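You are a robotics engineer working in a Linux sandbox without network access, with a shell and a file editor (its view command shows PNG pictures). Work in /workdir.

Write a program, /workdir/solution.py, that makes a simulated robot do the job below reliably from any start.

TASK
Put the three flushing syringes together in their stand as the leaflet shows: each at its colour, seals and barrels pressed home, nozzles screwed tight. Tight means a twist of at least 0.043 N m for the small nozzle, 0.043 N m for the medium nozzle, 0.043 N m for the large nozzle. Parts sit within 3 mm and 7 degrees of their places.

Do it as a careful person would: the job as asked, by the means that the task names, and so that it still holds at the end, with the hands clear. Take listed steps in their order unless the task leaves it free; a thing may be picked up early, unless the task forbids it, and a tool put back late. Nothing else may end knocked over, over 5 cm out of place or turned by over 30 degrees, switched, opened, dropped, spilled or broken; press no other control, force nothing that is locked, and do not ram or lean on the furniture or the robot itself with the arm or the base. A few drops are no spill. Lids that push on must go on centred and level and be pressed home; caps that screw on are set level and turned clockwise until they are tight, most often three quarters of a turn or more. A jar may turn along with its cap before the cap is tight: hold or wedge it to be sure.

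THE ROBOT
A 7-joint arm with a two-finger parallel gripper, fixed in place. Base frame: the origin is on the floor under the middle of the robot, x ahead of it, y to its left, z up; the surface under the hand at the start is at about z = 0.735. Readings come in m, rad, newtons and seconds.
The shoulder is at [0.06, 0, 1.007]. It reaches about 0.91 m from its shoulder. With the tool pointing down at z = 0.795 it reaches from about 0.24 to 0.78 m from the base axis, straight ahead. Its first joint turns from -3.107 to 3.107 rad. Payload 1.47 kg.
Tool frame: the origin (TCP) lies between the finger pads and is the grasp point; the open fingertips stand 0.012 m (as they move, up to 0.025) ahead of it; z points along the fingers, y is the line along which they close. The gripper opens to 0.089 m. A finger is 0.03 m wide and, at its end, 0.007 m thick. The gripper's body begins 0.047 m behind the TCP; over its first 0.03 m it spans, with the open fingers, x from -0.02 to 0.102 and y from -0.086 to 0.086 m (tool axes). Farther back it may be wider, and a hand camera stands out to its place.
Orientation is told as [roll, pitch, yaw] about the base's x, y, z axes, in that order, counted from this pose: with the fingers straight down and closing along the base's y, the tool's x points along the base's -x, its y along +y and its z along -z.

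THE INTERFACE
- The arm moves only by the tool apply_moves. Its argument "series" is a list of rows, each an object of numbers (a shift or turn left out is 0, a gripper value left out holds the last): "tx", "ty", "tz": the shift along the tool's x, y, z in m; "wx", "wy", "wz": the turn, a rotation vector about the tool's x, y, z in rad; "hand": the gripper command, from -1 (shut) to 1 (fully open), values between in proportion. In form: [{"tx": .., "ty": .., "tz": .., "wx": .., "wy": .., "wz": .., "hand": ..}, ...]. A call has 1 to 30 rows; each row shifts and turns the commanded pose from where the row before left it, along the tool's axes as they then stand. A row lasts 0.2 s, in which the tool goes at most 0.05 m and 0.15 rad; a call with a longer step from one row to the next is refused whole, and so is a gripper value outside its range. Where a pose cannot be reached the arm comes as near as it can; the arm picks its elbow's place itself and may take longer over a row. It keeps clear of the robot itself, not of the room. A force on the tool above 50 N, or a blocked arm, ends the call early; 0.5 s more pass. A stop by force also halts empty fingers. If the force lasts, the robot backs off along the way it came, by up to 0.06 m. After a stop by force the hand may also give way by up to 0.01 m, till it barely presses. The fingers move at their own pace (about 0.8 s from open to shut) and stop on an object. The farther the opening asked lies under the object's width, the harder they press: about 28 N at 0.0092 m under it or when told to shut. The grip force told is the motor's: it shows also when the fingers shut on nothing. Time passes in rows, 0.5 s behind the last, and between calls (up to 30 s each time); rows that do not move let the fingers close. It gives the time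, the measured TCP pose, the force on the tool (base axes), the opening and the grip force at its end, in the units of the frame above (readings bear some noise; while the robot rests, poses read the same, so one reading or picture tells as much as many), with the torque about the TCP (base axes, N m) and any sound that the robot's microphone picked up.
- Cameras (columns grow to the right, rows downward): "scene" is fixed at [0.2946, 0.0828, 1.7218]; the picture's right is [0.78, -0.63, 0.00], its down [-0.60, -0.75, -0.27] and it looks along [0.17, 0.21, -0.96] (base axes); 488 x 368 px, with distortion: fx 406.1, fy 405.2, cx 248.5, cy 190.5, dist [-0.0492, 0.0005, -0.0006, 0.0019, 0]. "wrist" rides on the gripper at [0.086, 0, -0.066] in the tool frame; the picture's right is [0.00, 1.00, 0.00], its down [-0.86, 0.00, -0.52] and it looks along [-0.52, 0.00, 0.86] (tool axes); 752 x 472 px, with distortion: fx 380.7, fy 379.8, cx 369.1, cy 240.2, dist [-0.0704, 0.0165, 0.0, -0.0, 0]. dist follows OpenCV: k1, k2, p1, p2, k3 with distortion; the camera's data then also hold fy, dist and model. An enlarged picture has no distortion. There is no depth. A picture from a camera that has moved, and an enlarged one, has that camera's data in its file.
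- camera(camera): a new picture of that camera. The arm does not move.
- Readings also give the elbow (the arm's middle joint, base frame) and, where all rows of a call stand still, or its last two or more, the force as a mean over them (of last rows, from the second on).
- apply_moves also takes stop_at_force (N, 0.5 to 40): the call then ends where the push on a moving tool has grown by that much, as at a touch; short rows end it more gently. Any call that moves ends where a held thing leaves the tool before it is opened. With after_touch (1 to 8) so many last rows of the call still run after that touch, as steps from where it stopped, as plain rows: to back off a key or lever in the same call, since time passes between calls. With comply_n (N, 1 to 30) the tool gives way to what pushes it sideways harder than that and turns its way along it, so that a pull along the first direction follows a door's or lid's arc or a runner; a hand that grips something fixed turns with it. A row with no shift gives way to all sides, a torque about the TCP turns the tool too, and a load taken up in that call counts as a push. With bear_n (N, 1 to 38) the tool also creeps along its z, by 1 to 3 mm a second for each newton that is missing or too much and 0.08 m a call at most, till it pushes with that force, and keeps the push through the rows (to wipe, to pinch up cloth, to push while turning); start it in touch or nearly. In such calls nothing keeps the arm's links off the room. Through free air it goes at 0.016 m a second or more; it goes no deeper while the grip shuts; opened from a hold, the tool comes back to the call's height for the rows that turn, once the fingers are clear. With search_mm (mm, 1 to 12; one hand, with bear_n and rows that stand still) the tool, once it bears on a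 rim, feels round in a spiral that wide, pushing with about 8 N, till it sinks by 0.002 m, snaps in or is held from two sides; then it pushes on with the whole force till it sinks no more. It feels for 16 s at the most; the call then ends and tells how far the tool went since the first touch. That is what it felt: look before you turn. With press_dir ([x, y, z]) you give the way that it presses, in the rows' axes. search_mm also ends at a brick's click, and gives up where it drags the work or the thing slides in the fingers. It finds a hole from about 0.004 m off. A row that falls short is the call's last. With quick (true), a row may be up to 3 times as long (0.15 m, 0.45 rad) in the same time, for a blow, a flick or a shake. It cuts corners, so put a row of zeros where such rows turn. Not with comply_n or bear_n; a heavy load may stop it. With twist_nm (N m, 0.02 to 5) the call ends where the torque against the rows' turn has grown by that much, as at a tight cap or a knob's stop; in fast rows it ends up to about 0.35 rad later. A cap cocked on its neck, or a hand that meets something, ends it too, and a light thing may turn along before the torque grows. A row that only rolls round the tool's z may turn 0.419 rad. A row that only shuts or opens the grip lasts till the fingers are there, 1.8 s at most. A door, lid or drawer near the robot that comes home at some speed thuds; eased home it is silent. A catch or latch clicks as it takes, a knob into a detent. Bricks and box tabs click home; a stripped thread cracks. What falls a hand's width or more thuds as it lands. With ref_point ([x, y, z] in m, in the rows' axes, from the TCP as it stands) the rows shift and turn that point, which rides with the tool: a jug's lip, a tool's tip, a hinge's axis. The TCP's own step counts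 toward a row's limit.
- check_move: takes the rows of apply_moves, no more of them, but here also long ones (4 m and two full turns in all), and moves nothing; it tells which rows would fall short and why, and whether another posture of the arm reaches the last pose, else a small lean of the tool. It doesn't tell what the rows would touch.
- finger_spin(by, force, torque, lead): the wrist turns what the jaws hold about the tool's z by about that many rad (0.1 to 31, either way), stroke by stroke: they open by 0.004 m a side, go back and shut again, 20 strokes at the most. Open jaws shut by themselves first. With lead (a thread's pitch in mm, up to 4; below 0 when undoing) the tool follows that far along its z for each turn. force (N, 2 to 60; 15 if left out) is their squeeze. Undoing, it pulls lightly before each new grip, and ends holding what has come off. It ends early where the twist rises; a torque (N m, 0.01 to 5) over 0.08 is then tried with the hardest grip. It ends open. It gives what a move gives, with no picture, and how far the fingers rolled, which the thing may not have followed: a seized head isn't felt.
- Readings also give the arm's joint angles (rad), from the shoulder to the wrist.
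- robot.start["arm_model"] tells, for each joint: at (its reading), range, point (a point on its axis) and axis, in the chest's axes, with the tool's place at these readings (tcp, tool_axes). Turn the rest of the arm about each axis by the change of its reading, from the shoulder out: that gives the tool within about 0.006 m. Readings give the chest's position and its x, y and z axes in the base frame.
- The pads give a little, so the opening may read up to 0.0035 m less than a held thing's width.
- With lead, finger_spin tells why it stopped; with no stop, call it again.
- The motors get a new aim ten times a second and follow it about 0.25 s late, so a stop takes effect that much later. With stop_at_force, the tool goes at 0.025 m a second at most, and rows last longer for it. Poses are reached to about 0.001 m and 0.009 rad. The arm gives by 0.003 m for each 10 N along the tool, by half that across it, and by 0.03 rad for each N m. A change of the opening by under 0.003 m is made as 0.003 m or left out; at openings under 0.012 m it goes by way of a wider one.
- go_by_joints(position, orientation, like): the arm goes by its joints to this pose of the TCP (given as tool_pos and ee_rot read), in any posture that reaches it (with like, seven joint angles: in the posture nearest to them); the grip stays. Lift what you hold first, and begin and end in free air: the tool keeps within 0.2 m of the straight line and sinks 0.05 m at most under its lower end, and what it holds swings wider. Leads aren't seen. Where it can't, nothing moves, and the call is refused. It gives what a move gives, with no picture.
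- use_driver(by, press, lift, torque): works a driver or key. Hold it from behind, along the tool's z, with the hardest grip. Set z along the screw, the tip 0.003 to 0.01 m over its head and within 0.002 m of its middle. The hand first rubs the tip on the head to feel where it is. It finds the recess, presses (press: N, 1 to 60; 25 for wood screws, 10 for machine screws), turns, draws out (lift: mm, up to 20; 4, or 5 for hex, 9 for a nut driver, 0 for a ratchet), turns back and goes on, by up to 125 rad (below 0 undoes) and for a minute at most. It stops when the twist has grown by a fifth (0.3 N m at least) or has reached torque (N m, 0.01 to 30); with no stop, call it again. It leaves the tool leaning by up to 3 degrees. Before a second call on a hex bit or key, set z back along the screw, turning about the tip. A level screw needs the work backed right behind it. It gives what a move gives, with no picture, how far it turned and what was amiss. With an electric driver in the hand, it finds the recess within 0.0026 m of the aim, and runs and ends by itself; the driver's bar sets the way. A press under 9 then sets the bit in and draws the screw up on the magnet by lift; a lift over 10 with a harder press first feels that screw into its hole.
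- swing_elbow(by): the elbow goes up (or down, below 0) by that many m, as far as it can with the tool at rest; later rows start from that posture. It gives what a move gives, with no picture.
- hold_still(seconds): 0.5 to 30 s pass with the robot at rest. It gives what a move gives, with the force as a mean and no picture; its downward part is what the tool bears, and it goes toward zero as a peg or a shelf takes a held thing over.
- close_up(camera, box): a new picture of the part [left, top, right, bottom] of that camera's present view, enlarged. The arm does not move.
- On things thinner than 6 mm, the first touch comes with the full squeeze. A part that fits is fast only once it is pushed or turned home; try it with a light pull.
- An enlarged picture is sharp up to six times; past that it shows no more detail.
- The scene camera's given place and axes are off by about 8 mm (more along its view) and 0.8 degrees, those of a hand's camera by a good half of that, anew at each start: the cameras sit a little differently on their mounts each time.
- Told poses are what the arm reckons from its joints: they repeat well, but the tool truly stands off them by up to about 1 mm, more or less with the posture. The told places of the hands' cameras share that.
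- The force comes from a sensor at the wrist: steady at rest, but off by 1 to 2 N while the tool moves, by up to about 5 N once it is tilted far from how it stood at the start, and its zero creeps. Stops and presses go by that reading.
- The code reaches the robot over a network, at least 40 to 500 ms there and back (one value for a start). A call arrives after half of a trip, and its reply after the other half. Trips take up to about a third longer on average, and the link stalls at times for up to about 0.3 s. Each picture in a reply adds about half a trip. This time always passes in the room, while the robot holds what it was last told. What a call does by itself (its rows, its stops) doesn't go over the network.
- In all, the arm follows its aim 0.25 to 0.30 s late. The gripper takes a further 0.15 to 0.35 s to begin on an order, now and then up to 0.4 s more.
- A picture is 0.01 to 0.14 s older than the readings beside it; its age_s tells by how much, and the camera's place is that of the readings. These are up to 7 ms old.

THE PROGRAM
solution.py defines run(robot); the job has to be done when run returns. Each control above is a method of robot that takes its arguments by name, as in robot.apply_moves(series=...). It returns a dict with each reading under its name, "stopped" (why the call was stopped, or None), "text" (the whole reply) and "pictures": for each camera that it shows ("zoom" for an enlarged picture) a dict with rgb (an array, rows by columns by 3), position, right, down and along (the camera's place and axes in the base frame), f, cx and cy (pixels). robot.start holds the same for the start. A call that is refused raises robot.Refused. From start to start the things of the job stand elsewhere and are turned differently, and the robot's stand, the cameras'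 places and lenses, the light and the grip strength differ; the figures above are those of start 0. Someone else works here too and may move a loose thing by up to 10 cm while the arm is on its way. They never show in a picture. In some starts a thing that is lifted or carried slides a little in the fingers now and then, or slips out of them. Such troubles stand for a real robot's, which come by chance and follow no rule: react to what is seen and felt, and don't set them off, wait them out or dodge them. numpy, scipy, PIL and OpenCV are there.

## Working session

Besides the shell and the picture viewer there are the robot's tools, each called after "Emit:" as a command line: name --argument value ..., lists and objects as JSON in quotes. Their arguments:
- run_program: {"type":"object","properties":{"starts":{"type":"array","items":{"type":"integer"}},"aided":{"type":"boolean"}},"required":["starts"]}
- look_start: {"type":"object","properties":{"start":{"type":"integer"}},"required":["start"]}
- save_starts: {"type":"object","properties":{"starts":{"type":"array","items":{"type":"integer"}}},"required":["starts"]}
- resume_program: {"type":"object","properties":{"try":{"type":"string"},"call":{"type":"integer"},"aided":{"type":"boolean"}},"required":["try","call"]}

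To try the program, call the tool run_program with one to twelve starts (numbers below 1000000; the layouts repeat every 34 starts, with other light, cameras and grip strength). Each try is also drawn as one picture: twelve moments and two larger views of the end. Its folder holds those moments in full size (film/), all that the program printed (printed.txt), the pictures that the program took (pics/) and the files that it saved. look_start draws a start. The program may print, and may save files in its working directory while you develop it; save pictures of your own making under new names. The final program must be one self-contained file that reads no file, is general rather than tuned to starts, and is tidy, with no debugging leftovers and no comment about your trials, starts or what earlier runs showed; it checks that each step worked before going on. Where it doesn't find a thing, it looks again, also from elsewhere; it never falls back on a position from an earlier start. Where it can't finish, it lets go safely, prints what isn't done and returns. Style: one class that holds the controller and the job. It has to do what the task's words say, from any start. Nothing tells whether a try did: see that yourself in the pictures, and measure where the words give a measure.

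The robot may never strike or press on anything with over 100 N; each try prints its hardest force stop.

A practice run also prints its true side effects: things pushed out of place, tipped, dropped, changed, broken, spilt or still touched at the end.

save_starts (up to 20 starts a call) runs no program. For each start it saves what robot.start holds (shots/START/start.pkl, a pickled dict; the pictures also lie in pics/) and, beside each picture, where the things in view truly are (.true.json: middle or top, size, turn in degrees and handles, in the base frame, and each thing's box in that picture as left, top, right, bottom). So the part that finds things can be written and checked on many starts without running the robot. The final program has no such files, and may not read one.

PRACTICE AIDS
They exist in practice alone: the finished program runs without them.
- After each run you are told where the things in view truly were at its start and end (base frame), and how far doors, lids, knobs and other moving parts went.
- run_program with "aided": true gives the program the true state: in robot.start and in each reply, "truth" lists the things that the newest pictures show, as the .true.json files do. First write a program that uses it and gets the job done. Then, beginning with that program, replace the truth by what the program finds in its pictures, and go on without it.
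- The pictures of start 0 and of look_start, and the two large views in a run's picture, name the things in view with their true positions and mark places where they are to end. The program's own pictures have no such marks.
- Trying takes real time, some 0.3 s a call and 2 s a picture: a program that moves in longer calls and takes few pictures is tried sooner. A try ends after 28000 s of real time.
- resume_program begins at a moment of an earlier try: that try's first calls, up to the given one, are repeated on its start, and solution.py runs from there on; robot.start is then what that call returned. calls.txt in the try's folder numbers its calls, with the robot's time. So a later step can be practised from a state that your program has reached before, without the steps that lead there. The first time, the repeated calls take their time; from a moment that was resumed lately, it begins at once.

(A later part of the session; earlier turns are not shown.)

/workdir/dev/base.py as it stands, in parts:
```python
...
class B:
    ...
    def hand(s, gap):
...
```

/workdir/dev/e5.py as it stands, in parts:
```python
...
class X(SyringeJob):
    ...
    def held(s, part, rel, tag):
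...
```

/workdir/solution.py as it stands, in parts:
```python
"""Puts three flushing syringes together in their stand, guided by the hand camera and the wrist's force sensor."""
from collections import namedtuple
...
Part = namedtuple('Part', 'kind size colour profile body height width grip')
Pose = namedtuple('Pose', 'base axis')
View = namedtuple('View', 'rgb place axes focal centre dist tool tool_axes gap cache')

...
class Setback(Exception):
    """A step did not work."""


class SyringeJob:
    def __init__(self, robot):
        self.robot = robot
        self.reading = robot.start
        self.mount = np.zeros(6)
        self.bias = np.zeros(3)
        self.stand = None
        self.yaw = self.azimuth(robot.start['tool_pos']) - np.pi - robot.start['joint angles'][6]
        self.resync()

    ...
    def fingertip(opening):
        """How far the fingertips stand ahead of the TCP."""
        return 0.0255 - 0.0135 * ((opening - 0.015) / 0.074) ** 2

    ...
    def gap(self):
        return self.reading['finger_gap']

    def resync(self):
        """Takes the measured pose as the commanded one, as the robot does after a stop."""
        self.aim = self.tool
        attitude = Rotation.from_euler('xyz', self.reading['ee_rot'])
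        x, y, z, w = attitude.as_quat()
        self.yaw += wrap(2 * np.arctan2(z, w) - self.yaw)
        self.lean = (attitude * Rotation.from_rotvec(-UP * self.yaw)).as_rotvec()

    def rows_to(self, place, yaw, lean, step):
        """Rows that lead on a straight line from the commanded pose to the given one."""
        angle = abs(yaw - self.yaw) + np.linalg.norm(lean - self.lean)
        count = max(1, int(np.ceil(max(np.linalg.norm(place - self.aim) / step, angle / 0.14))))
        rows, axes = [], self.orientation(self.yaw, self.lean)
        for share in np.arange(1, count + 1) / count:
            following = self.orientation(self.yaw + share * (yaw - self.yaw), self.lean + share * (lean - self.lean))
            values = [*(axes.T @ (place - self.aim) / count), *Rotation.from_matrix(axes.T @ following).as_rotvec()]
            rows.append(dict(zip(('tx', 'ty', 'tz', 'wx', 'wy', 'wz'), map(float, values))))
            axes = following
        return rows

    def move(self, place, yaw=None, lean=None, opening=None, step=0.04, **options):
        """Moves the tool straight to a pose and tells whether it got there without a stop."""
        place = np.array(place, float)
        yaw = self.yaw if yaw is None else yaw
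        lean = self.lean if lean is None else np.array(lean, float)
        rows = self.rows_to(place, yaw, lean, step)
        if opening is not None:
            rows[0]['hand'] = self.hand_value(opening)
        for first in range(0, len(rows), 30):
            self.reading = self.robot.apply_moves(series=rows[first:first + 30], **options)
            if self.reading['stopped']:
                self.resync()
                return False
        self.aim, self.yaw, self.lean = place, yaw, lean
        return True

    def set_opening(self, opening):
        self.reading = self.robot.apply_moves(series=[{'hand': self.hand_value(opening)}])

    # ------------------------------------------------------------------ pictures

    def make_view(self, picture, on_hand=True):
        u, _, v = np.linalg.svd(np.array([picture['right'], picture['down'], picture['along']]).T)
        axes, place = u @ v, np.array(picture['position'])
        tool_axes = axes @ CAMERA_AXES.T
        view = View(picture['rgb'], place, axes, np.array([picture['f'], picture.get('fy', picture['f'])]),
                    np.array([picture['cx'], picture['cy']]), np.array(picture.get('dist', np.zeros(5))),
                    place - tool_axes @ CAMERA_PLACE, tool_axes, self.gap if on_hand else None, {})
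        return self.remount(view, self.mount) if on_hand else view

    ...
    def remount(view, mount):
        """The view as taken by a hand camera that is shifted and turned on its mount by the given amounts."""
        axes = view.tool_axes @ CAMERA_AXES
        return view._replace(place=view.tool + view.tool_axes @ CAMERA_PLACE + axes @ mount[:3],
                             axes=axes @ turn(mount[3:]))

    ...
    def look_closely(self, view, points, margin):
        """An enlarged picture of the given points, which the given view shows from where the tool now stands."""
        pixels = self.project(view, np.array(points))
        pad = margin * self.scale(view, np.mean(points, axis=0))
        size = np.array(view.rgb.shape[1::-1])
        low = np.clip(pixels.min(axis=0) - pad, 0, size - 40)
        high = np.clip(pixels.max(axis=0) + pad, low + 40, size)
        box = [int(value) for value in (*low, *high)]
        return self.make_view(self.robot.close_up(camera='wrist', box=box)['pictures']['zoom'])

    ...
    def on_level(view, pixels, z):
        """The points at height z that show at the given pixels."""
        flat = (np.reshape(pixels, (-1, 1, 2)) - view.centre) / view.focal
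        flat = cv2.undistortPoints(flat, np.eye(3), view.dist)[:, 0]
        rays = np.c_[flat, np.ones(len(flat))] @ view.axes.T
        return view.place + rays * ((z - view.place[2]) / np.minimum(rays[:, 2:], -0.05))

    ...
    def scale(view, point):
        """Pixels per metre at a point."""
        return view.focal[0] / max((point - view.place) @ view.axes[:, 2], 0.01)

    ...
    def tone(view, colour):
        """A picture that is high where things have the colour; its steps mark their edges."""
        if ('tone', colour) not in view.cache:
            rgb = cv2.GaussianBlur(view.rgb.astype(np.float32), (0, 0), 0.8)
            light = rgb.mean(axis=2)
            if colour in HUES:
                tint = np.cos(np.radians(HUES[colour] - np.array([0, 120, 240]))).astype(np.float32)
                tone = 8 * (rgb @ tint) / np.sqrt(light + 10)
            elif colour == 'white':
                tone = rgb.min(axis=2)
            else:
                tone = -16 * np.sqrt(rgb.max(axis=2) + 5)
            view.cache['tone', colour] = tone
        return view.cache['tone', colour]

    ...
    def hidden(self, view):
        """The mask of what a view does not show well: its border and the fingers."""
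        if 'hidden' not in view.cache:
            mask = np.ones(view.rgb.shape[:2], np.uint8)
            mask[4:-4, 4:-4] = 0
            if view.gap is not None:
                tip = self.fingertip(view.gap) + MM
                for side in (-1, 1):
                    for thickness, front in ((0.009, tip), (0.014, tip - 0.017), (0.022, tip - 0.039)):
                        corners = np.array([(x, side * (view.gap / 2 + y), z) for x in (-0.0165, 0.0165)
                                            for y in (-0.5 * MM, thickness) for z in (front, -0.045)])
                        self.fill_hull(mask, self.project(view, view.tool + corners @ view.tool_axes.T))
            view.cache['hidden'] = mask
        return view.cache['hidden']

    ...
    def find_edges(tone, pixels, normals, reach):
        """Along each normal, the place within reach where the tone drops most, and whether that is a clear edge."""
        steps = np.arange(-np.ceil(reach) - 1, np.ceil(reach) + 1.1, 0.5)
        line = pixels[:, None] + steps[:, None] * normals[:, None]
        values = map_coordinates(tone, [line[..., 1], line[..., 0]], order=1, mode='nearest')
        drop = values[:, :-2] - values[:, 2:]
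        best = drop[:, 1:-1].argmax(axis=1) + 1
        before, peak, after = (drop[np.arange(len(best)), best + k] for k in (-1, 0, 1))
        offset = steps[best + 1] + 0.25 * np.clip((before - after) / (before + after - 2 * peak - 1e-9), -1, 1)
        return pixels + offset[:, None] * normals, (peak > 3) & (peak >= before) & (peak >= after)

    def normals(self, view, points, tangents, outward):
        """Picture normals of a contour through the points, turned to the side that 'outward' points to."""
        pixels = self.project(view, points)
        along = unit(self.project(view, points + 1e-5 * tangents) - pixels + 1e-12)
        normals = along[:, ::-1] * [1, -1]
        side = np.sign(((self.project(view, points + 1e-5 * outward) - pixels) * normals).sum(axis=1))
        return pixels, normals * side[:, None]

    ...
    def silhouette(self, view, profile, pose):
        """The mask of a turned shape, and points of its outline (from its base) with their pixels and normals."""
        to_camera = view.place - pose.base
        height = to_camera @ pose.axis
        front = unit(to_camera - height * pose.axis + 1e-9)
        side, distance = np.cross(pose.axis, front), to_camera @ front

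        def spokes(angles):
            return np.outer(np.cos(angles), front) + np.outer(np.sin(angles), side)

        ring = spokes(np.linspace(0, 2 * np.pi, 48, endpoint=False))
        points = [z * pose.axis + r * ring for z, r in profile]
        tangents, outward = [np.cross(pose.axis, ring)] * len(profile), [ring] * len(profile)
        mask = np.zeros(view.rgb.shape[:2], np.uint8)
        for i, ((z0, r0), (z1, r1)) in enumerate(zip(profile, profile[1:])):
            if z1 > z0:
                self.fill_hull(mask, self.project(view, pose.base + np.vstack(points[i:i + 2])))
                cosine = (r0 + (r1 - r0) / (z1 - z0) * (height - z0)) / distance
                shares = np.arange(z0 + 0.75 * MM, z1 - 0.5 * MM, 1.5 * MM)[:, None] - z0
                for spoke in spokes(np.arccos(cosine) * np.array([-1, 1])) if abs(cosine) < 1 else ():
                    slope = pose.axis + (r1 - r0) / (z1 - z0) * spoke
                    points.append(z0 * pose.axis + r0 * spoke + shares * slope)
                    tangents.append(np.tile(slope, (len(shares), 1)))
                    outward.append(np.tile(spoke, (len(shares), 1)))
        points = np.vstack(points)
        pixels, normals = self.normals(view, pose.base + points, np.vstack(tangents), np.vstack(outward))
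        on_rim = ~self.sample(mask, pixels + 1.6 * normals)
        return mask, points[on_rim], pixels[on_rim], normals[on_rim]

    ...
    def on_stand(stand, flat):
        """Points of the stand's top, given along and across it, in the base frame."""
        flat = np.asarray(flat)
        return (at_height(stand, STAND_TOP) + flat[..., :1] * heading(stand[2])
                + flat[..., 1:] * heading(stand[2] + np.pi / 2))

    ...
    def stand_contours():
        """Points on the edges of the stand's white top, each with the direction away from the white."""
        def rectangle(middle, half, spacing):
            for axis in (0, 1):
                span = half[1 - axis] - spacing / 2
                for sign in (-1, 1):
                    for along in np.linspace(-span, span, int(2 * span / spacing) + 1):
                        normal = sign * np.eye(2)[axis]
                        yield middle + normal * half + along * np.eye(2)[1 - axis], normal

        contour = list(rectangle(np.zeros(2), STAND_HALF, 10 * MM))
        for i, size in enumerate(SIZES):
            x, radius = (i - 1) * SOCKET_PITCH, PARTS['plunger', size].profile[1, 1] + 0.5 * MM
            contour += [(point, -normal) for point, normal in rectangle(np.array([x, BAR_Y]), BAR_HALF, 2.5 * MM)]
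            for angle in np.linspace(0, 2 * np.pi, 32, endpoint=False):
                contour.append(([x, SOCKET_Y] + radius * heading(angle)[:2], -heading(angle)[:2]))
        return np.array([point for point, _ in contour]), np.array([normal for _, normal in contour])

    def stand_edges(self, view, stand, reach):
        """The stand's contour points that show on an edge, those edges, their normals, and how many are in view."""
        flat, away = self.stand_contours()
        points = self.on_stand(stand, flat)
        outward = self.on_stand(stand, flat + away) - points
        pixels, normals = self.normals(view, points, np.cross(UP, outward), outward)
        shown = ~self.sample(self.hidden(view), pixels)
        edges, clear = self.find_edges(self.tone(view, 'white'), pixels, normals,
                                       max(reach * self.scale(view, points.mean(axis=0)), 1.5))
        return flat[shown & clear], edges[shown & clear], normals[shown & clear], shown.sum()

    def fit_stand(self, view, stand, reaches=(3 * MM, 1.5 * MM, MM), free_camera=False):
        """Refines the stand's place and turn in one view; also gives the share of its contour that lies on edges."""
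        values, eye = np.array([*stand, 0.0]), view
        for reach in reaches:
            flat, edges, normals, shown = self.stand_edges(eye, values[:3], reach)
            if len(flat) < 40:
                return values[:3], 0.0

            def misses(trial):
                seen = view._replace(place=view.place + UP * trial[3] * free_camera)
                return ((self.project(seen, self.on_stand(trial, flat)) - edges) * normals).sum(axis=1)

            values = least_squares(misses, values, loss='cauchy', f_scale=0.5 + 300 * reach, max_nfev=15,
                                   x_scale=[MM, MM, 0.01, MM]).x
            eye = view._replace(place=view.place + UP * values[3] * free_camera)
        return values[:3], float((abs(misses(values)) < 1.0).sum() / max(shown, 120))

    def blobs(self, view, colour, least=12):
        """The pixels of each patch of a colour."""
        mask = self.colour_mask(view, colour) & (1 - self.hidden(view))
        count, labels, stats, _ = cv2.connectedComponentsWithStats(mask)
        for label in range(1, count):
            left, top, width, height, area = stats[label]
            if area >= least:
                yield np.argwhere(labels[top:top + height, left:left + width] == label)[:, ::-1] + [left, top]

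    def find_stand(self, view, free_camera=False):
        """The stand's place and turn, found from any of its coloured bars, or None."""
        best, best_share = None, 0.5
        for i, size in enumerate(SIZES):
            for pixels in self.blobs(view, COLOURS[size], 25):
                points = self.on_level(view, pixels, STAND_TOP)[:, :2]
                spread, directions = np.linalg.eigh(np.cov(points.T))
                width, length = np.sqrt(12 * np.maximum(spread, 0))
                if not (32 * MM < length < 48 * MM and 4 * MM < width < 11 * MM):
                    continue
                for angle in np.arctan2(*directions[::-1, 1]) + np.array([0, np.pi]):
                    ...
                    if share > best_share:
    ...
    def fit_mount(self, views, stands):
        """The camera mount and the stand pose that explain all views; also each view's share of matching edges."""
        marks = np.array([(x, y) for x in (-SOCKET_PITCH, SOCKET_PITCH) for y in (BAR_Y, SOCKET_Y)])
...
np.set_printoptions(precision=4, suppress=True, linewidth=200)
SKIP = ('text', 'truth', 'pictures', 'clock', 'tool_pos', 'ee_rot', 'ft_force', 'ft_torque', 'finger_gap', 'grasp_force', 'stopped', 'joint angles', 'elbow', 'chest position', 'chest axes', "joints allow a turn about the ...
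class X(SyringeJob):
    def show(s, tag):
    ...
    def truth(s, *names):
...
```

View /tmp/m.png

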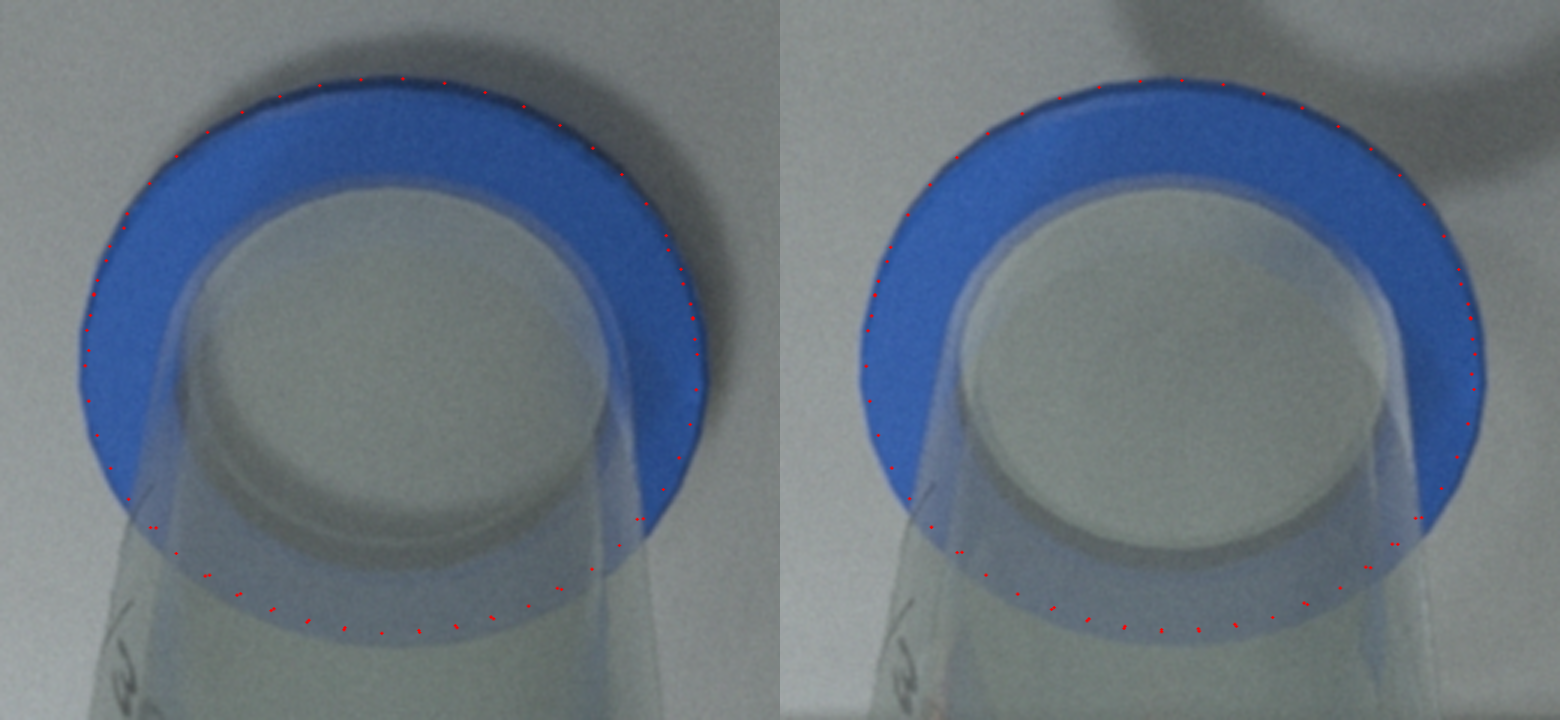

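```bash
cd /workdir; cp dev/core.py dev/core_v0.py; cat > dev/core.py <<'E'
"""Puts three flushing syringes together in their stand, guided by the hand camera and the wrist's force sensor."""
from collections import namedtuple

import cv2
import numpy as np
from scipy.ndimage import map_coordinates
from scipy.optimize import least_squares
from scipy.spatial.transform import Rotation

MM = 0.001
UP = np.array([0.0, 0.0, 1.0])
LEVEL = np.zeros(3)

# The robot.
SHOULDER = np.array([0.06, 0.0, 1.007])
ARM_LENGTH, WRIST_OFFSET, HAND_LENGTH = 0.642, 0.076, 0.2468
FINGERS_DOWN = np.diag([-1.0, 1.0, -1.0])
CAMERA_PLACE = np.array([0.0865, 0.0, -0.067])
CAMERA_AXES = Rotation.from_euler('xyz', [-0.5433, 0.0, np.pi / 2]).as_matrix()
FULL_OPENING = 0.089
# The tool's yaw, counted from the direction away from the shoulder, within which the last joint turns freely.
USUAL_YAW, LAST_YAW = -0.5, -5.7

# The bench and the stand.
BENCH = 0.735
TRAY = BENCH + 3.8 * MM
STAND_TOP = BENCH + 20 * MM
SOCKET_FLOOR = BENCH + 8 * MM
STAND_HALF = np.array([130, 40]) * MM
SOCKET_PITCH, SOCKET_Y = 85 * MM, 8 * MM
BAR_HALF, BAR_Y = np.array([19.9, 3.4]) * MM, -18 * MM

SIZES = ('small', 'medium', 'large')
KINDS = ('plunger', 'seal', 'barrel', 'nozzle')
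COLOURS = {'small': 'green', 'medium': 'blue', 'large': 'orange'}
HUES = {'green': 140.0, 'blue': 219.0, 'orange': 22.0}

THREAD_PITCH = 2 * MM
TIGHT = 0.06

# profile and body list (height, radius) pairs: what shows in colour, and all of it. width and grip: the part's
# width between the pads and the TCP's height over its base. mouth, seat, home: its base's height over the socket's
# floor where it meets what takes it, where it comes to rest on that, and where it is fast.
Part = namedtuple('Part', 'name kind size colour profile body height width grip mouth seat home')
Pose = namedtuple('Pose', 'base axis')
View = namedtuple('View', 'rgb place axes focal centre dist tool tool_axes gap cache')


def make_parts():
    parts = {}
    for size, bore, length, peg, neck in zip(SIZES, (19.6, 24, 29), (100.3, 111.3, 124.6), (3, 4, 5), (3.5, 4.3, 5.2)):
        r, rod, top, cup = bore / 2, 0.31 * bore, length - 3, neck + 4.6
        shapes = {
            'plunger': ([(0, r + 2.2), (0.8, r + 3), (13.2, r + 3), (14, r + 2.2), (14, rod), (length - 9, rod),
                         (length - 9, r - 2), (length - 6, r - 2), (length - 6, peg), (length - 1, peg),
                         (length, peg - 1)], [], (bore - 4, length - 8, 12, 0, 0)),
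            'seal': ([(0, r - 0.35), (11.1, r - 0.35), (12.9, r - 2.05)], [],
                     (bore - 0.6, 27.5, length, length - 4.7, length - 6)),
            'barrel': ([(0, r + 7), (3, r + 7)],
                       [(3, r + 2.2), (top - 11, r + 2.2), (top - 9, r + 0.2), (top - 9, neck), (top - 1, neck),
                        (top, neck - 1)], (bore + 4.4, top - 14, length + 7, 24.5, 23.3)),
            'nozzle': ([(0, cup - 0.2), (1, cup + 0.1), (12, cup + 0.1), (14, cup - 0.7), (14, 3.5), (38, 1.5)], [],
                       (2 * cup, 28.5, top + 23.3, top + 19.3, top + 14.7))}
        for kind, (profile, rest, measures) in shapes.items():
            body = np.array(profile + rest) * MM
            parts[kind, size] = Part(f'{size} {kind}', kind, size, 'black' if kind == 'seal' else COLOURS[size],
                                     np.array(profile) * MM, body, body[-1, 0], *(np.array(measures) * MM))
    return parts


PARTS = make_parts()


def unit(v):
    return v / np.linalg.norm(v, axis=-1, keepdims=True)


def heading(angle):
    return np.array([np.cos(angle), np.sin(angle), 0.0])


def at_height(point, z):
    return np.array([point[0], point[1], z])


def apart(a, b):
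    """The level distance between two points."""
    return float(np.hypot(a[0] - b[0], a[1] - b[1]))


def turn(rotation_vector):
    return Rotation.from_rotvec(rotation_vector).as_matrix()


def swing(a, b):
    """The shortest turn from one direction to another, as a rotation vector."""
    normal = np.cross(a, b)
    return normal * np.arctan2(np.linalg.norm(normal), a @ b) / (np.linalg.norm(normal) + 1e-12)


def wrap(angle):
    return (angle + np.pi) % (2 * np.pi) - np.pi


def shifts(*vectors):
    return [(*vector, 0, 0, 0) for vector in vectors]


def turns(*vectors):
    return [(0, 0, 0, *vector) for vector in vectors]


SIDEWAYS = shifts((3 * MM, 0, 0), (0, 3 * MM, 0))


class Setback(Exception):
    """A step did not work."""


class SyringeJob:
    def __init__(self, robot):
        self.robot = robot
        self.reading = robot.start
        self.mount = np.zeros(6)
        self.bias = np.zeros(3)
        self.stand = None
        self.sightings = {part.name: [] for part in PARTS.values()}
        self.placed = {size: [] for size in SIZES}
        self.held = self.hold = None
        self.clicks = 0
        self.yaw = self.azimuth(robot.start['tool_pos']) - np.pi - robot.start['joint angles'][6]
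        self.resync()

    # ------------------------------------------------------------------ moving

    @staticmethod
    def azimuth(point):
        return np.arctan2(point[1] - SHOULDER[1], point[0] - SHOULDER[0])

    @staticmethod
    def orientation(yaw, lean):
        return turn(lean) @ turn(UP * yaw) @ FINGERS_DOWN

    @staticmethod
    def hand_value(opening):
        return float(np.clip(2 * opening / FULL_OPENING - 1, -1, 1))

    @staticmethod
    def fingertip(opening):
        """How far the fingertips stand ahead of the TCP."""
        return 0.0255 - 0.0135 * ((opening - 0.015) / 0.074) ** 2

    @property
    def tool(self):
        return np.array(self.reading['tool_pos']) + self.bias

    @property
    def gap(self):
        return self.reading['finger_gap']

    @property
    def load(self):
        return self.reading.get('mean force', self.reading['ft_force'])[2]

    def resync(self):
        """Takes the measured pose as the commanded one, as the robot does after a stop."""
        self.aim = self.tool
        attitude = Rotation.from_euler('xyz', self.reading['ee_rot'])
        _, _, z, w = attitude.as_quat()
        self.yaw += wrap(2 * np.arctan2(z, w) - self.yaw)
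        self.lean = (attitude * Rotation.from_rotvec(-UP * self.yaw)).as_rotvec()

    def send(self, rows, **options):
        """Runs rows and tells whether they ran to their end."""
        self.reading = self.robot.apply_moves(series=rows, **options)
        self.clicks += any(word in str(self.reading.get('heard')) for word in ('snap', 'click'))
        if self.reading['stopped']:
            self.resync()
        if self.held and self.gap < self.held.width - 7 * MM:
            name, self.held = self.held.name, None
            raise Setback(f'the {name} slipped out of the fingers')
        return not self.reading['stopped']

    def rows_to(self, place, yaw, lean, step, swivel):
        """Rows that lead on a straight line from the commanded pose to the given one."""
        angle = abs(yaw - self.yaw) + np.linalg.norm(lean - self.lean)
        count = max(1, int(np.ceil(max(np.linalg.norm(place - self.aim) / step, angle / swivel))))
        rows, axes = [], self.orientation(self.yaw, self.lean)
        for share in np.arange(1, count + 1) / count:
            following = self.orientation(self.yaw + share * (yaw - self.yaw), self.lean + share * (lean - self.lean))
            values = [*(axes.T @ (place - self.aim) / count), *Rotation.from_matrix(axes.T @ following).as_rotvec()]
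            rows.append(dict(zip(('tx', 'ty', 'tz', 'wx', 'wy', 'wz'), np.round(values, 8).tolist())))
            axes = following
        return rows

    def move(self, place, yaw=None, lean=None, opening=None, step=0.04, swivel=0.14, **options):
        """Moves the tool straight to a pose and tells whether it got there without a stop."""
        place = np.array(place, float)
        yaw = self.yaw if yaw is None else yaw
        lean = self.lean if lean is None else np.array(lean, float)
        rows = self.rows_to(place, yaw, lean, step, swivel)
        if opening is not None:
            rows[0]['hand'] = self.hand_value(opening)
        start = self.aim, self.yaw, self.lean
        for first in range(0, len(rows), 30):
            share = min(first + 30, len(rows)) / len(rows)
            self.aim, self.yaw, self.lean = (a + share * (b - a) for a, b in zip(start, (place, yaw, lean)))
            if not self.send(rows[first:first + 30], **options):
                return False
        return True

    def set_opening(self, opening):
        self.send([{'hand': self.hand_value(opening)}])

    def in_reach(self, place, yaw, lean):
        along = self.orientation(yaw, lean)[:, 2]
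        wrist = place - HAND_LENGTH * along - SHOULDER
        return np.hypot(wrist @ along, np.linalg.norm(np.cross(wrist, along)) - WRIST_OFFSET) < ARM_LENGTH

    def go(self, place, yaw=None, lean=None, opening=None):
        """Moves through free air, with the fingers leaning outward as far as the reach asks for."""
        yaw = self.yaw if yaw is None else yaw
        lean = self.lean if lean is None else lean
        for extra in np.arange(0, 0.9, 0.01):
            leaning = lean - extra * heading(self.azimuth(place) + np.pi / 2)
            if self.in_reach(place, yaw, leaning):
                break
        else:
            raise Setback('a place is out of reach')
        if not self.move(place, yaw, leaning, opening):
            raise Setback(f'the arm was stopped: {self.reading["stopped"]}')
        if np.linalg.norm(self.tool - self.aim) > 5 * MM:
            self.resync()

    def safe_height(self):
        """The height at which the fingers, and what they hold, pass over everything on the bench."""
        top = max(self.obstacles()[:, 2].max(), TRAY + PARTS['plunger', 'large'].height)
        return top + 0.02 + (max(np.linalg.norm(self.hold.base), 0.03) if self.held else 0.03)

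    def rise(self):
        height = self.safe_height()
        if self.aim[2] < height - MM:
            self.go(at_height(self.aim, height))

    def travel(self, place, yaw, lean=LEVEL, opening=None):
        """Goes up, over and down to a pose."""
        self.rise()
        height = max(self.safe_height(), place[2])
        self.go(at_height(place, height), yaw, lean, opening)
        if height > place[2] + MM:
            self.go(place, yaw, lean)

    def steer(self, point, offset):
        """Brings a point that rides with the tool over a given point, by the hand camera's exact pose."""
        for _ in range(4):
            view = self.look()
            miss = at_height(point - view.tool - view.tool_axes @ offset, 0)
            if np.linalg.norm(miss) < 0.45 * MM:
                break
            self.move(self.aim + miss)

    def feel_down(self, distance, step=2 * MM):
        """Goes down until something is touched, by the distance at most; tells whether there was a touch."""
        return not self.move(self.aim - UP * distance, step=step, stop_at_force=3.5)

    def push(self, force, zero, until_click=False):
        """Pushes straight down from a touch, steering against the arm's sideways give; tells the force reached."""
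        start, clicks = self.tool, self.clicks
        for _ in range(16):
            missing = force - (self.load - zero)
            if missing < 1.5 or start[2] - self.tool[2] > 6 * MM or until_click and self.clicks > clicks:
                break
            if not self.move(self.aim - UP * np.clip(missing / 2, 1, 4) * MM - 0.8 * at_height(self.tool - start, 0)):
                break
        return self.load - zero

    # ------------------------------------------------------------------ room for the hand

    @staticmethod
    def surface(part, pose):
        """Points spread over a part."""
        across = unit(np.cross(pose.axis, [0.3, 0.5, 0.2]))
        ring = np.array([turn(pose.axis * angle) @ across for angle in np.arange(8) * np.pi / 4])
        heights = np.r_[np.arange(0, part.height, 8 * MM), part.height]
        radii = np.interp(heights, *part.body.T)
        return np.vstack([pose.base + z * pose.axis + r * ring for z, r in zip(heights, radii)])

    def home_pose(self, part):
        return Pose(self.socket(part.size) + UP * part.home, UP)

    def obstacles(self, but=None):
        """Points on all that stands about, but for a given part and its syringe."""
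        points = [np.array([[0, 0, BENCH]])]
        for part in PARTS.values():
            if part is not but:
                points += [self.surface(part, pose) for _, pose in self.sightings[part.name]]
        if self.stand is not None:
            grid = np.stack(np.meshgrid(np.linspace(-1, 1, 27), np.linspace(-1, 1, 9)), axis=-1).reshape(-1, 2)
            points.append(self.on_stand(self.stand, grid * STAND_HALF))
            for size, parts in self.placed.items():
                if not (but is self.held and but and but.size == size):
                    points += [self.surface(part, self.home_pose(part)) for part in parts]
        return np.vstack(points)

    def clearance(self, points, place, axes, opening):
        """The least distance between the points and the hand on its way down to a pose."""
        tip, half = self.fingertip(opening), opening / 2
        boxes = (((-0.015, -half - 0.009, -0.047), (0.015, half + 0.009, tip)),
                 ((-0.016, -half - 0.022, -0.047), (0.016, half + 0.022, tip - 0.017)),
                 ((-0.022, -0.086, -0.077), (0.104, 0.086, -0.047)), ((-0.05, -0.086, -0.3), (0.12, 0.086, -0.077)))
        local = (np.vstack([points - UP * rise for rise in (0, 0.015, 0.04)]) - place) @ axes
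        return min(np.linalg.norm(local - np.clip(local, low, high), axis=1).min() for low, high in boxes)

    def tool_pose(self, hold, pose, yaw):
        """The tool's place and lean that give a pose to a part which lies in the hand as 'hold'."""
        lean = swing(self.orientation(yaw, LEVEL) @ hold.axis, pose.axis)
        return pose.base - self.orientation(yaw, lean) @ hold.base, lean

    def choose_yaw(self, part, hold, pose, lift, obstacles):
        """The cost and yaw of the best way to have a part at a pose, and at 'lift' over it, in the hand."""
        azimuth, best = self.azimuth(pose.base), (np.inf, None)
        near = obstacles[np.linalg.norm(obstacles - pose.base, axis=1) < 0.3]
        for offset in np.linspace(USUAL_YAW, LAST_YAW, 27):
            yaw = azimuth + offset
            place, lean = self.tool_pose(hold, pose, yaw)
            if self.in_reach(place + UP * lift, yaw, lean):
                room = self.clearance(near, place, self.orientation(yaw, lean), part.width + 0.02) if len(near) else 1
                cost = 1 - np.cos(offset) - 0.05 * offset + 3 * max(0, 1 - room / (8 * MM)) + 20 * (room < MM)
                best = min(best, (cost, yaw))
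        return best

    def plan_grasp(self, part, pose):
        """How a standing part is to lie in the hand, and the yaw for taking it."""
        here, there, plans = self.obstacles(part), self.obstacles(), []
        for pitch in np.radians([0, 3, 6, 9, 12, 15, 18, 22, 26, 30]):
            axis = np.array([-np.sin(pitch), 0, -np.cos(pitch)])
            height = part.grip - 0.017 + (0.015 * np.sin(pitch) if part.height < 0.05 else 0)
            hold = Pose(0.017 * UP - height * axis, axis)
            cost, yaw = self.choose_yaw(part, hold, pose, 0.015, here)
            at_mouth = Pose(self.socket(part.size) + UP * part.mouth, UP)
            plans.append((cost + self.choose_yaw(part, hold, at_mouth, 0.02, there[:0])[0] + 6 * pitch, pitch, hold, yaw))
        cost, _, hold, yaw = min(plans)
        if not np.isfinite(cost):
            raise Setback(f'the {part.name} is out of reach')
        return hold, yaw

    # ------------------------------------------------------------------ pictures

    def make_view(self, picture, on_hand=True):
        u, _, v = np.linalg.svd(np.array([picture['right'], picture['down'], picture['along']]).T)
        axes, place = u @ v, np.array(picture['position'])
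        tool_axes = axes @ CAMERA_AXES.T
        view = View(picture['rgb'], place, axes, np.array([picture['f'], picture.get('fy', picture['f'])]),
                    np.array([picture['cx'], picture['cy']]), np.array(picture.get('dist', np.zeros(5))),
                    place - tool_axes @ CAMERA_PLACE, tool_axes, self.gap if on_hand else None, {})
        return self.remount(view, self.mount) if on_hand else view

    @staticmethod
    def remount(view, mount):
        """The view as taken by a hand camera that is shifted and turned on its mount by the given amounts."""
        axes = view.tool_axes @ CAMERA_AXES
        return view._replace(place=view.tool + view.tool_axes @ CAMERA_PLACE + axes @ mount[:3],
                             axes=axes @ turn(mount[3:]))

    def look(self):
        return self.make_view(self.robot.camera(camera='wrist')['pictures']['wrist'])

    def look_closely(self, view, points, margin):
        """An enlarged picture of the given points, which the given view shows from where the tool now stands."""
        pixels = self.project(view, np.array(points))
        pad = margin * self.scale(view, np.mean(points, axis=0))
        size = np.array(view.rgb.shape[1::-1])
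        low = np.clip(pixels.min(axis=0) - pad, 0, size - 40)
        high = np.clip(pixels.max(axis=0) + pad, low + 40, size)
        box = [int(value) for value in (*low, *high)]
        return self.make_view(self.robot.close_up(camera='wrist', box=box)['pictures']['zoom'])

    def look_at(self, view, part, pose):
        """An enlarged picture of what shows of a part in colour."""
        ends = [pose.base, pose.base + part.profile[-1, 0] * pose.axis]
        return self.look_closely(view, ends, part.profile[:, 1].max() + 0.012)

    @staticmethod
    def project(view, points):
        local = (points - view.place) @ view.axes
        depth = np.maximum(local[..., 2], 0.01)
        x, y = np.clip(local[..., 0] / depth, -3, 3), np.clip(local[..., 1] / depth, -3, 3)
        r2 = x * x + y * y
        k1, k2, p1, p2 = view.dist[:4]
        gain = 1 + k1 * r2 + k2 * r2 * r2
        return view.centre + view.focal * np.stack([x * gain + 2 * p1 * x * y + p2 * (r2 + 2 * x * x),
                                                    y * gain + 2 * p2 * x * y + p1 * (r2 + 2 * y * y)], axis=-1)

    @staticmethod
    def on_level(view, pixels, z):
        """The points at height z that show at the given pixels."""
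        flat = (np.reshape(pixels, (-1, 1, 2)) - view.centre) / view.focal
        flat = cv2.undistortPoints(flat, np.eye(3), view.dist)[:, 0]
        rays = np.c_[flat, np.ones(len(flat))] @ view.axes.T
        return view.place + rays * ((z - view.place[2]) / np.minimum(rays[:, 2:], -0.05))

    @staticmethod
    def scale(view, point):
        """Pixels per metre at a point."""
        return view.focal[0] / max((point - view.place) @ view.axes[:, 2], 0.01)

    @staticmethod
    def tone(view, colour):
        """A picture that is high where things have the colour; its steps mark their edges."""
        if ('tone', colour) not in view.cache:
            rgb = cv2.GaussianBlur(view.rgb.astype(np.float32), (0, 0), 0.8)
            light = rgb.mean(axis=2)
            if colour in HUES:
                tint = np.cos(np.radians(HUES[colour] - np.array([0, 120, 240]))).astype(np.float32)
                tone = 8 * (rgb @ tint) / np.sqrt(light + 10)
            elif colour == 'white':
                tone = rgb.min(axis=2)
            else:
                tone = -16 * np.sqrt(rgb.max(axis=2) + 5)
            view.cache['tone', colour] = tone
        return view.cache['tone', colour]

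    @staticmethod
    def colour_mask(view, colour):
        if ('mask', colour) not in view.cache:
            rgb = cv2.GaussianBlur(view.rgb.astype(np.float32) / 255, (0, 0), 0.8)
            hue, saturation, value = cv2.split(cv2.cvtColor(rgb, cv2.COLOR_RGB2HSV))
            if colour in HUES:
                mask = (abs((hue - HUES[colour] + 180) % 360 - 180) < 20) & (saturation > 0.4) & (value > 0.1)
            else:
                mask = (value < 0.55 * np.percentile(value, 60)) & (saturation < 0.45)
            view.cache['mask', colour] = mask.astype(np.uint8)
        return view.cache['mask', colour]

    def hidden(self, view):
        """The mask of what a view does not show well: its border and the fingers."""
        if 'hidden' not in view.cache:
            mask = np.ones(view.rgb.shape[:2], np.uint8)
            mask[4:-4, 4:-4] = 0
            if view.gap is not None:
                tip = self.fingertip(view.gap) + MM
                for side in (-1, 1):
                    for thickness, front in ((0.009, tip), (0.014, tip - 0.017), (0.022, tip - 0.039)):
                        corners = np.array([(x, side * (view.gap / 2 + y), z) for x in (-0.0165, 0.0165)
                                            for y in (-0.5 * MM, thickness) for z in (front, -0.045)])
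                        self.fill_hull(mask, self.project(view, view.tool + corners @ view.tool_axes.T))
            view.cache['hidden'] = mask
        return view.cache['hidden']

    @staticmethod
    def fill_hull(mask, pixels):
        cv2.fillConvexPoly(mask, cv2.convexHull(np.round(pixels * 16).astype(np.int32)), 1, cv2.LINE_8, 4)

    @staticmethod
    def sample(mask, pixels):
        rows = np.clip(np.round(pixels[..., 1]).astype(int), 0, mask.shape[0] - 1)
        columns = np.clip(np.round(pixels[..., 0]).astype(int), 0, mask.shape[1] - 1)
        return mask[rows, columns] > 0

    @staticmethod
    def find_edges(tone, pixels, normals, reach):
        """Along each normal, the place within reach where the tone drops most, and whether that is a clear edge."""
        steps = np.arange(-np.ceil(reach) - 1, np.ceil(reach) + 1.1, 0.5)
        line = pixels[:, None] + steps[:, None] * normals[:, None]
        values = map_coordinates(tone, [line[..., 1], line[..., 0]], order=1, mode='nearest')
        drop = values[:, :-2] - values[:, 2:]
        best = drop[:, 1:-1].argmax(axis=1) + 1
        before, peak, after = (drop[np.arange(len(best)), best + k] for k in (-1, 0, 1))
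        offset = steps[best + 1] + 0.25 * np.clip((before - after) / (before + after - 2 * peak - 1e-9), -1, 1)
        return pixels + offset[:, None] * normals, (peak > 3) & (peak >= before) & (peak >= after)

    def normals(self, view, points, tangents, outward):
        """Picture normals of a contour through the points, turned to the side that 'outward' points to."""
        pixels = self.project(view, points)
        along = unit(self.project(view, points + 1e-5 * tangents) - pixels + 1e-12)
        normals = along[:, ::-1] * [1, -1]
        side = np.sign(((self.project(view, points + 1e-5 * outward) - pixels) * normals).sum(axis=1))
        return pixels, normals * side[:, None]

    def blobs(self, view, colour, least=12):
        """The pixels of each patch of a colour."""
        mask = self.colour_mask(view, colour) & (1 - self.hidden(view))
        count, labels, stats, _ = cv2.connectedComponentsWithStats(mask)
        for label in range(1, count):
            left, top, width, height, area = stats[label]
            if area >= least:
                yield np.argwhere(labels[top:top + height, left:left + width] == label)[:, ::-1] + [left, top]

    # ------------------------------------------------------------------ turned shapes

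    def silhouette(self, view, profile, pose):
        """The mask of a turned shape, and points of its outline (from its base) with their pixels and normals."""
        to_camera = view.place - pose.base
        height = to_camera @ pose.axis
        front = unit(to_camera - height * pose.axis + 1e-9)
        side, distance = np.cross(pose.axis, front), to_camera @ front

        def spokes(angles):
            return np.outer(np.cos(angles), front) + np.outer(np.sin(angles), side)

        ring = spokes(np.linspace(0, 2 * np.pi, 48, endpoint=False))
        points = [z * pose.axis + r * ring for z, r in profile]
        tangents, outward = [np.cross(pose.axis, ring)] * len(profile), [ring] * len(profile)
        mask = np.zeros(view.rgb.shape[:2], np.uint8)
        for i, ((z0, r0), (z1, r1)) in enumerate(zip(profile, profile[1:])):
            if z1 > z0:
                self.fill_hull(mask, self.project(view, pose.base + np.vstack(points[i:i + 2])))
                cosine = (r0 + (r1 - r0) / (z1 - z0) * (height - z0)) / distance
                shares = np.arange(z0 + 0.75 * MM, z1 - 0.5 * MM, 1.5 * MM)[:, None] - z0
                for spoke in spokes(np.arccos(cosine) * np.array([-1, 1])) if abs(cosine) < 1 else ():
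                    slope = pose.axis + (r1 - r0) / (z1 - z0) * spoke
                    points.append(z0 * pose.axis + r0 * spoke + shares * slope)
                    tangents.append(np.tile(slope, (len(shares), 1)))
                    outward.append(np.tile(spoke, (len(shares), 1)))
        points = np.vstack(points)
        pixels, normals = self.normals(view, pose.base + points, np.vstack(tangents), np.vstack(outward))
        on_rim = ~self.sample(mask, pixels + 1.6 * normals)
        return mask, points[on_rim], pixels[on_rim], normals[on_rim]

    def fit_shape(self, views, profile, colour, pose, freedom, reaches, pivot=0.0, cover=0):
        """Moves a turned shape until its outline lies on the edges that the views show.

        freedom: rows of (shift, turn about the point at height 'pivot'), each as large as it is likely to be.
        Returns the pose and the share of the visible outline that lies on an edge.
        """
        freedom = np.array(freedom, float)
        start, amounts = pose, np.zeros(len(freedom))

        def posed(values):
            change = values @ freedom
            rotation = turn(change[3:])
            axis = rotation @ start.axis
            return Pose(start.base + change[:3] + pivot * (start.axis - axis), axis), rotation

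        for reach in reaches:
            pose, rotation = posed(amounts)
            found, total = [], 0
            for view in views:
                hidden, scale = self.hidden(view) | cover, self.scale(view, pose.base + pivot * pose.axis)
                _, points, pixels, normals = self.silhouette(view, profile, pose)
                shown = ~self.sample(hidden, pixels) & ~self.sample(hidden, pixels + 2 * normals)
                edges, clear = self.find_edges(self.tone(view, colour), pixels, normals, max(reach * scale, 1.5))
                slack, used = 0.4 + 0.05 * MM * scale, shown & clear
                found.append((view, points[used] @ rotation, edges[used], normals[used] / slack,
                              np.full(used.sum(), max(1, 0.2 * reach * scale / slack))))
                total += shown.sum()
            widths = np.concatenate([entry[4] for entry in found])
            if len(widths) < 12:
                return pose, 0.0

            def misses(values):
                moved, turned = posed(values)
                return np.concatenate([((self.project(view, moved.base + points @ turned.T) - edges) * normals).sum(1)
                                       for view, points, edges, normals, _ in found])

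            def costs(values):
                miss = misses(values) / widths
                return np.r_[np.sign(miss) * np.sqrt(np.log1p(miss * miss)) * widths * 0.5, values]

            amounts = least_squares(costs, amounts, max_nfev=15).x
        return posed(amounts)[0], float((abs(misses(amounts)) < 2).sum() / total)

    # ------------------------------------------------------------------ the stand

    @staticmethod
    def on_stand(stand, flat):
        """Points of the stand's top, given along and across it, in the base frame."""
        flat = np.asarray(flat)
        return (at_height(stand, STAND_TOP) + flat[..., :1] * heading(stand[2])
                + flat[..., 1:] * heading(stand[2] + np.pi / 2))

    def socket(self, size):
        return at_height(self.on_stand(self.stand, [(SIZES.index(size) - 1) * SOCKET_PITCH, SOCKET_Y]), SOCKET_FLOOR)

    @staticmethod
    def stand_contours():
        """Points on the edges of the stand's white top, each with the direction away from the white."""
        def rectangle(middle, half, spacing):
            for axis in (0, 1):
                span = half[1 - axis] - spacing / 2
                for sign in (-1, 1):
                    for along in np.linspace(-span, span, int(2 * span / spacing) + 1):
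                        normal = sign * np.eye(2)[axis]
                        yield middle + normal * half + along * np.eye(2)[1 - axis], normal

        contour = list(rectangle(np.zeros(2), STAND_HALF, 10 * MM))
        for i, size in enumerate(SIZES):
            x, radius = (i - 1) * SOCKET_PITCH, PARTS['plunger', size].profile[1, 1] + 0.5 * MM
            contour += [(point, -normal) for point, normal in rectangle(np.array([x, BAR_Y]), BAR_HALF, 2.5 * MM)]
            for angle in np.linspace(0, 2 * np.pi, 32, endpoint=False):
                contour.append(([x, SOCKET_Y] + radius * heading(angle)[:2], -heading(angle)[:2]))
        return np.array([point for point, _ in contour]), np.array([normal for _, normal in contour])

    def cover(self, view, stand=None):
        """The mask of what the held part, and with a stand's pose given the parts in the stand, hide in a view."""
        mask = np.zeros(view.rgb.shape[:2], np.uint8)
        if self.held:
            mask |= self.silhouette(view, self.held.body, self.held_pose(view))[0]
        for i, size in enumerate(SIZES if stand is not None else ()):
            floor = at_height(self.on_stand(stand, [(i - 1) * SOCKET_PITCH, SOCKET_Y]), SOCKET_FLOOR)
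            for part in self.placed[size]:
                mask |= self.silhouette(view, part.body, Pose(floor + UP * part.home, UP))[0]
        return cv2.dilate(mask, np.ones((7, 7), np.uint8))

    def stand_edges(self, view, stand, reach):
        """The stand's contour points that show on an edge, those edges, their normals, and how many are in view."""
        flat, away = self.stand_contours()
        points = self.on_stand(stand, flat)
        outward = self.on_stand(stand, flat + away) - points
        pixels, normals = self.normals(view, points, np.cross(UP, outward), outward)
        shown = ~self.sample(self.hidden(view) | self.cover(view, stand), pixels)
        edges, clear = self.find_edges(self.tone(view, 'white'), pixels, normals,
                                       max(reach * self.scale(view, points.mean(axis=0)), 1.5))
        return flat[shown & clear], edges[shown & clear], normals[shown & clear], shown.sum()

    def fit_stand(self, view, stand, reaches=(3 * MM, 1.5 * MM, MM), free_camera=False):
        """Refines the stand's place and turn in one view; also gives the share of its contour that lies on edges."""
        values, eye = np.array([*stand, 0.0]), view
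        for reach in reaches:
            flat, edges, normals, shown = self.stand_edges(eye, values[:3], reach)
            if len(flat) < 20:
                return values[:3], 0.0

            def misses(trial):
                seen = view._replace(place=view.place + UP * trial[3] * free_camera)
                return ((self.project(seen, self.on_stand(trial, flat)) - edges) * normals).sum(axis=1)

            values = least_squares(misses, values, loss='cauchy', f_scale=0.5 + 300 * reach, max_nfev=15,
                                   x_scale=[MM, MM, 0.01, MM]).x
            eye = view._replace(place=view.place + UP * values[3] * free_camera)
        return values[:3], float((abs(misses(values)) < 1.0).sum() / max(shown, 120 if free_camera else 50))

    def find_stand(self, view, free_camera=False):
        """The stand's place and turn, found from any of its coloured bars, or None."""
        best, best_share = None, 0.5
        for i, size in enumerate(SIZES):
            for pixels in self.blobs(view, COLOURS[size], 25):
                points = self.on_level(view, pixels, STAND_TOP)[:, :2]
                spread, directions = np.linalg.eigh(np.cov(points.T))
                width, length = np.sqrt(12 * np.maximum(spread, 0))
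                if not (32 * MM < length < 48 * MM and 4 * MM < width < 11 * MM):
                    continue
                for angle in np.arctan2(*directions[::-1, 1]) + np.array([0, np.pi]):
                    offset = self.on_stand([0, 0, angle], [(i - 1) * SOCKET_PITCH, BAR_Y])[:2]
                    stand, share = self.fit_stand(view, [*(points.mean(axis=0) - offset), angle],
                                                  (5 * MM, 4 * MM, 2 * MM, MM), free_camera)
                    if share > best_share:
                        best, best_share = stand, share
        return best

    def fit_mount(self, views, stands):
        """The camera mount and the stand pose that explain all views; also each view's share of matching edges."""
        found = []
        for view, stand in zip(views, stands):
            eye = view
            for reach in (6 * MM, 3 * MM, 1.5 * MM, MM):
                flat, edges, normals, _ = self.stand_edges(eye, stand, reach)

                def misses(mount):
                    seen = self.project(self.remount(view, self.mount + mount), self.on_stand(stand, flat))
                    return np.r_[((seen - edges) * normals).sum(axis=1), mount / 0.01]

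                change = least_squares(misses, np.zeros(6), loss='soft_l1', f_scale=0.5, x_scale=MM).x
                eye = self.remount(view, self.mount + change)
            found.append((flat, edges, normals))

        def all_misses(values):
            return [((self.project(self.remount(view, values[:6]), self.on_stand(values[6:], flat)) - edges)
                     * normals).sum(axis=1) for view, (flat, edges, normals) in zip(views, found)]

        values = np.r_[self.mount, np.mean([stand[:2] for stand in stands], axis=0), stands[-1][2]]
        for loss in ('soft_l1', 'cauchy'):
            values = least_squares(lambda trial: np.concatenate(all_misses(trial) + [trial[:6] / 0.01]), values,
                                   loss=loss, f_scale=0.7, x_scale=MM).x
        return values[:6], values[6:], [np.mean(abs(miss) < 1.2) for miss in all_misses(values)]

    def lookouts(self, near):
        """Goes from one place with a wide view of the bench to the next, the nearest first, and gives the views."""
        places = [at_height(SHOULDER + radius * heading(angle), 1.03)
                  for radius in (0.36, 0.54) for angle in np.arange(-0.45, 2.0, 0.4)]
        for place in sorted(places, key=lambda place: apart(place + 0.1 * heading(self.azimuth(place)), near)):
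            self.travel(place, self.azimuth(place) + USUAL_YAW, opening=None if self.held else FULL_OPENING)
            yield self.look()

    def search_stand(self, near):
        for view in self.lookouts(near):
            stand = self.find_stand(view, free_camera=True)
            if stand is not None:
                return stand
        raise Setback('the stand is nowhere to be seen')

    def calibrate(self):
        """Finds the stand, and from several views of it how the hand camera really sits on its mount."""
        stand = self.find_stand(self.make_view(self.robot.start['pictures']['wrist']), free_camera=True)
        if stand is None:
            stand = self.find_stand(self.make_view(self.robot.start['pictures']['scene'], False), free_camera=True)
        for _ in range(4):
            stand = self.search_stand(self.tool) if stand is None else stand
            views, stands, biases = [], [], []
            for offset, z, side in ((-0.6, 0.97, 0.05), (-2.2, 0.97, -0.05), (-3.7, 0.96, 0), (-2, 0.92, 0.04),
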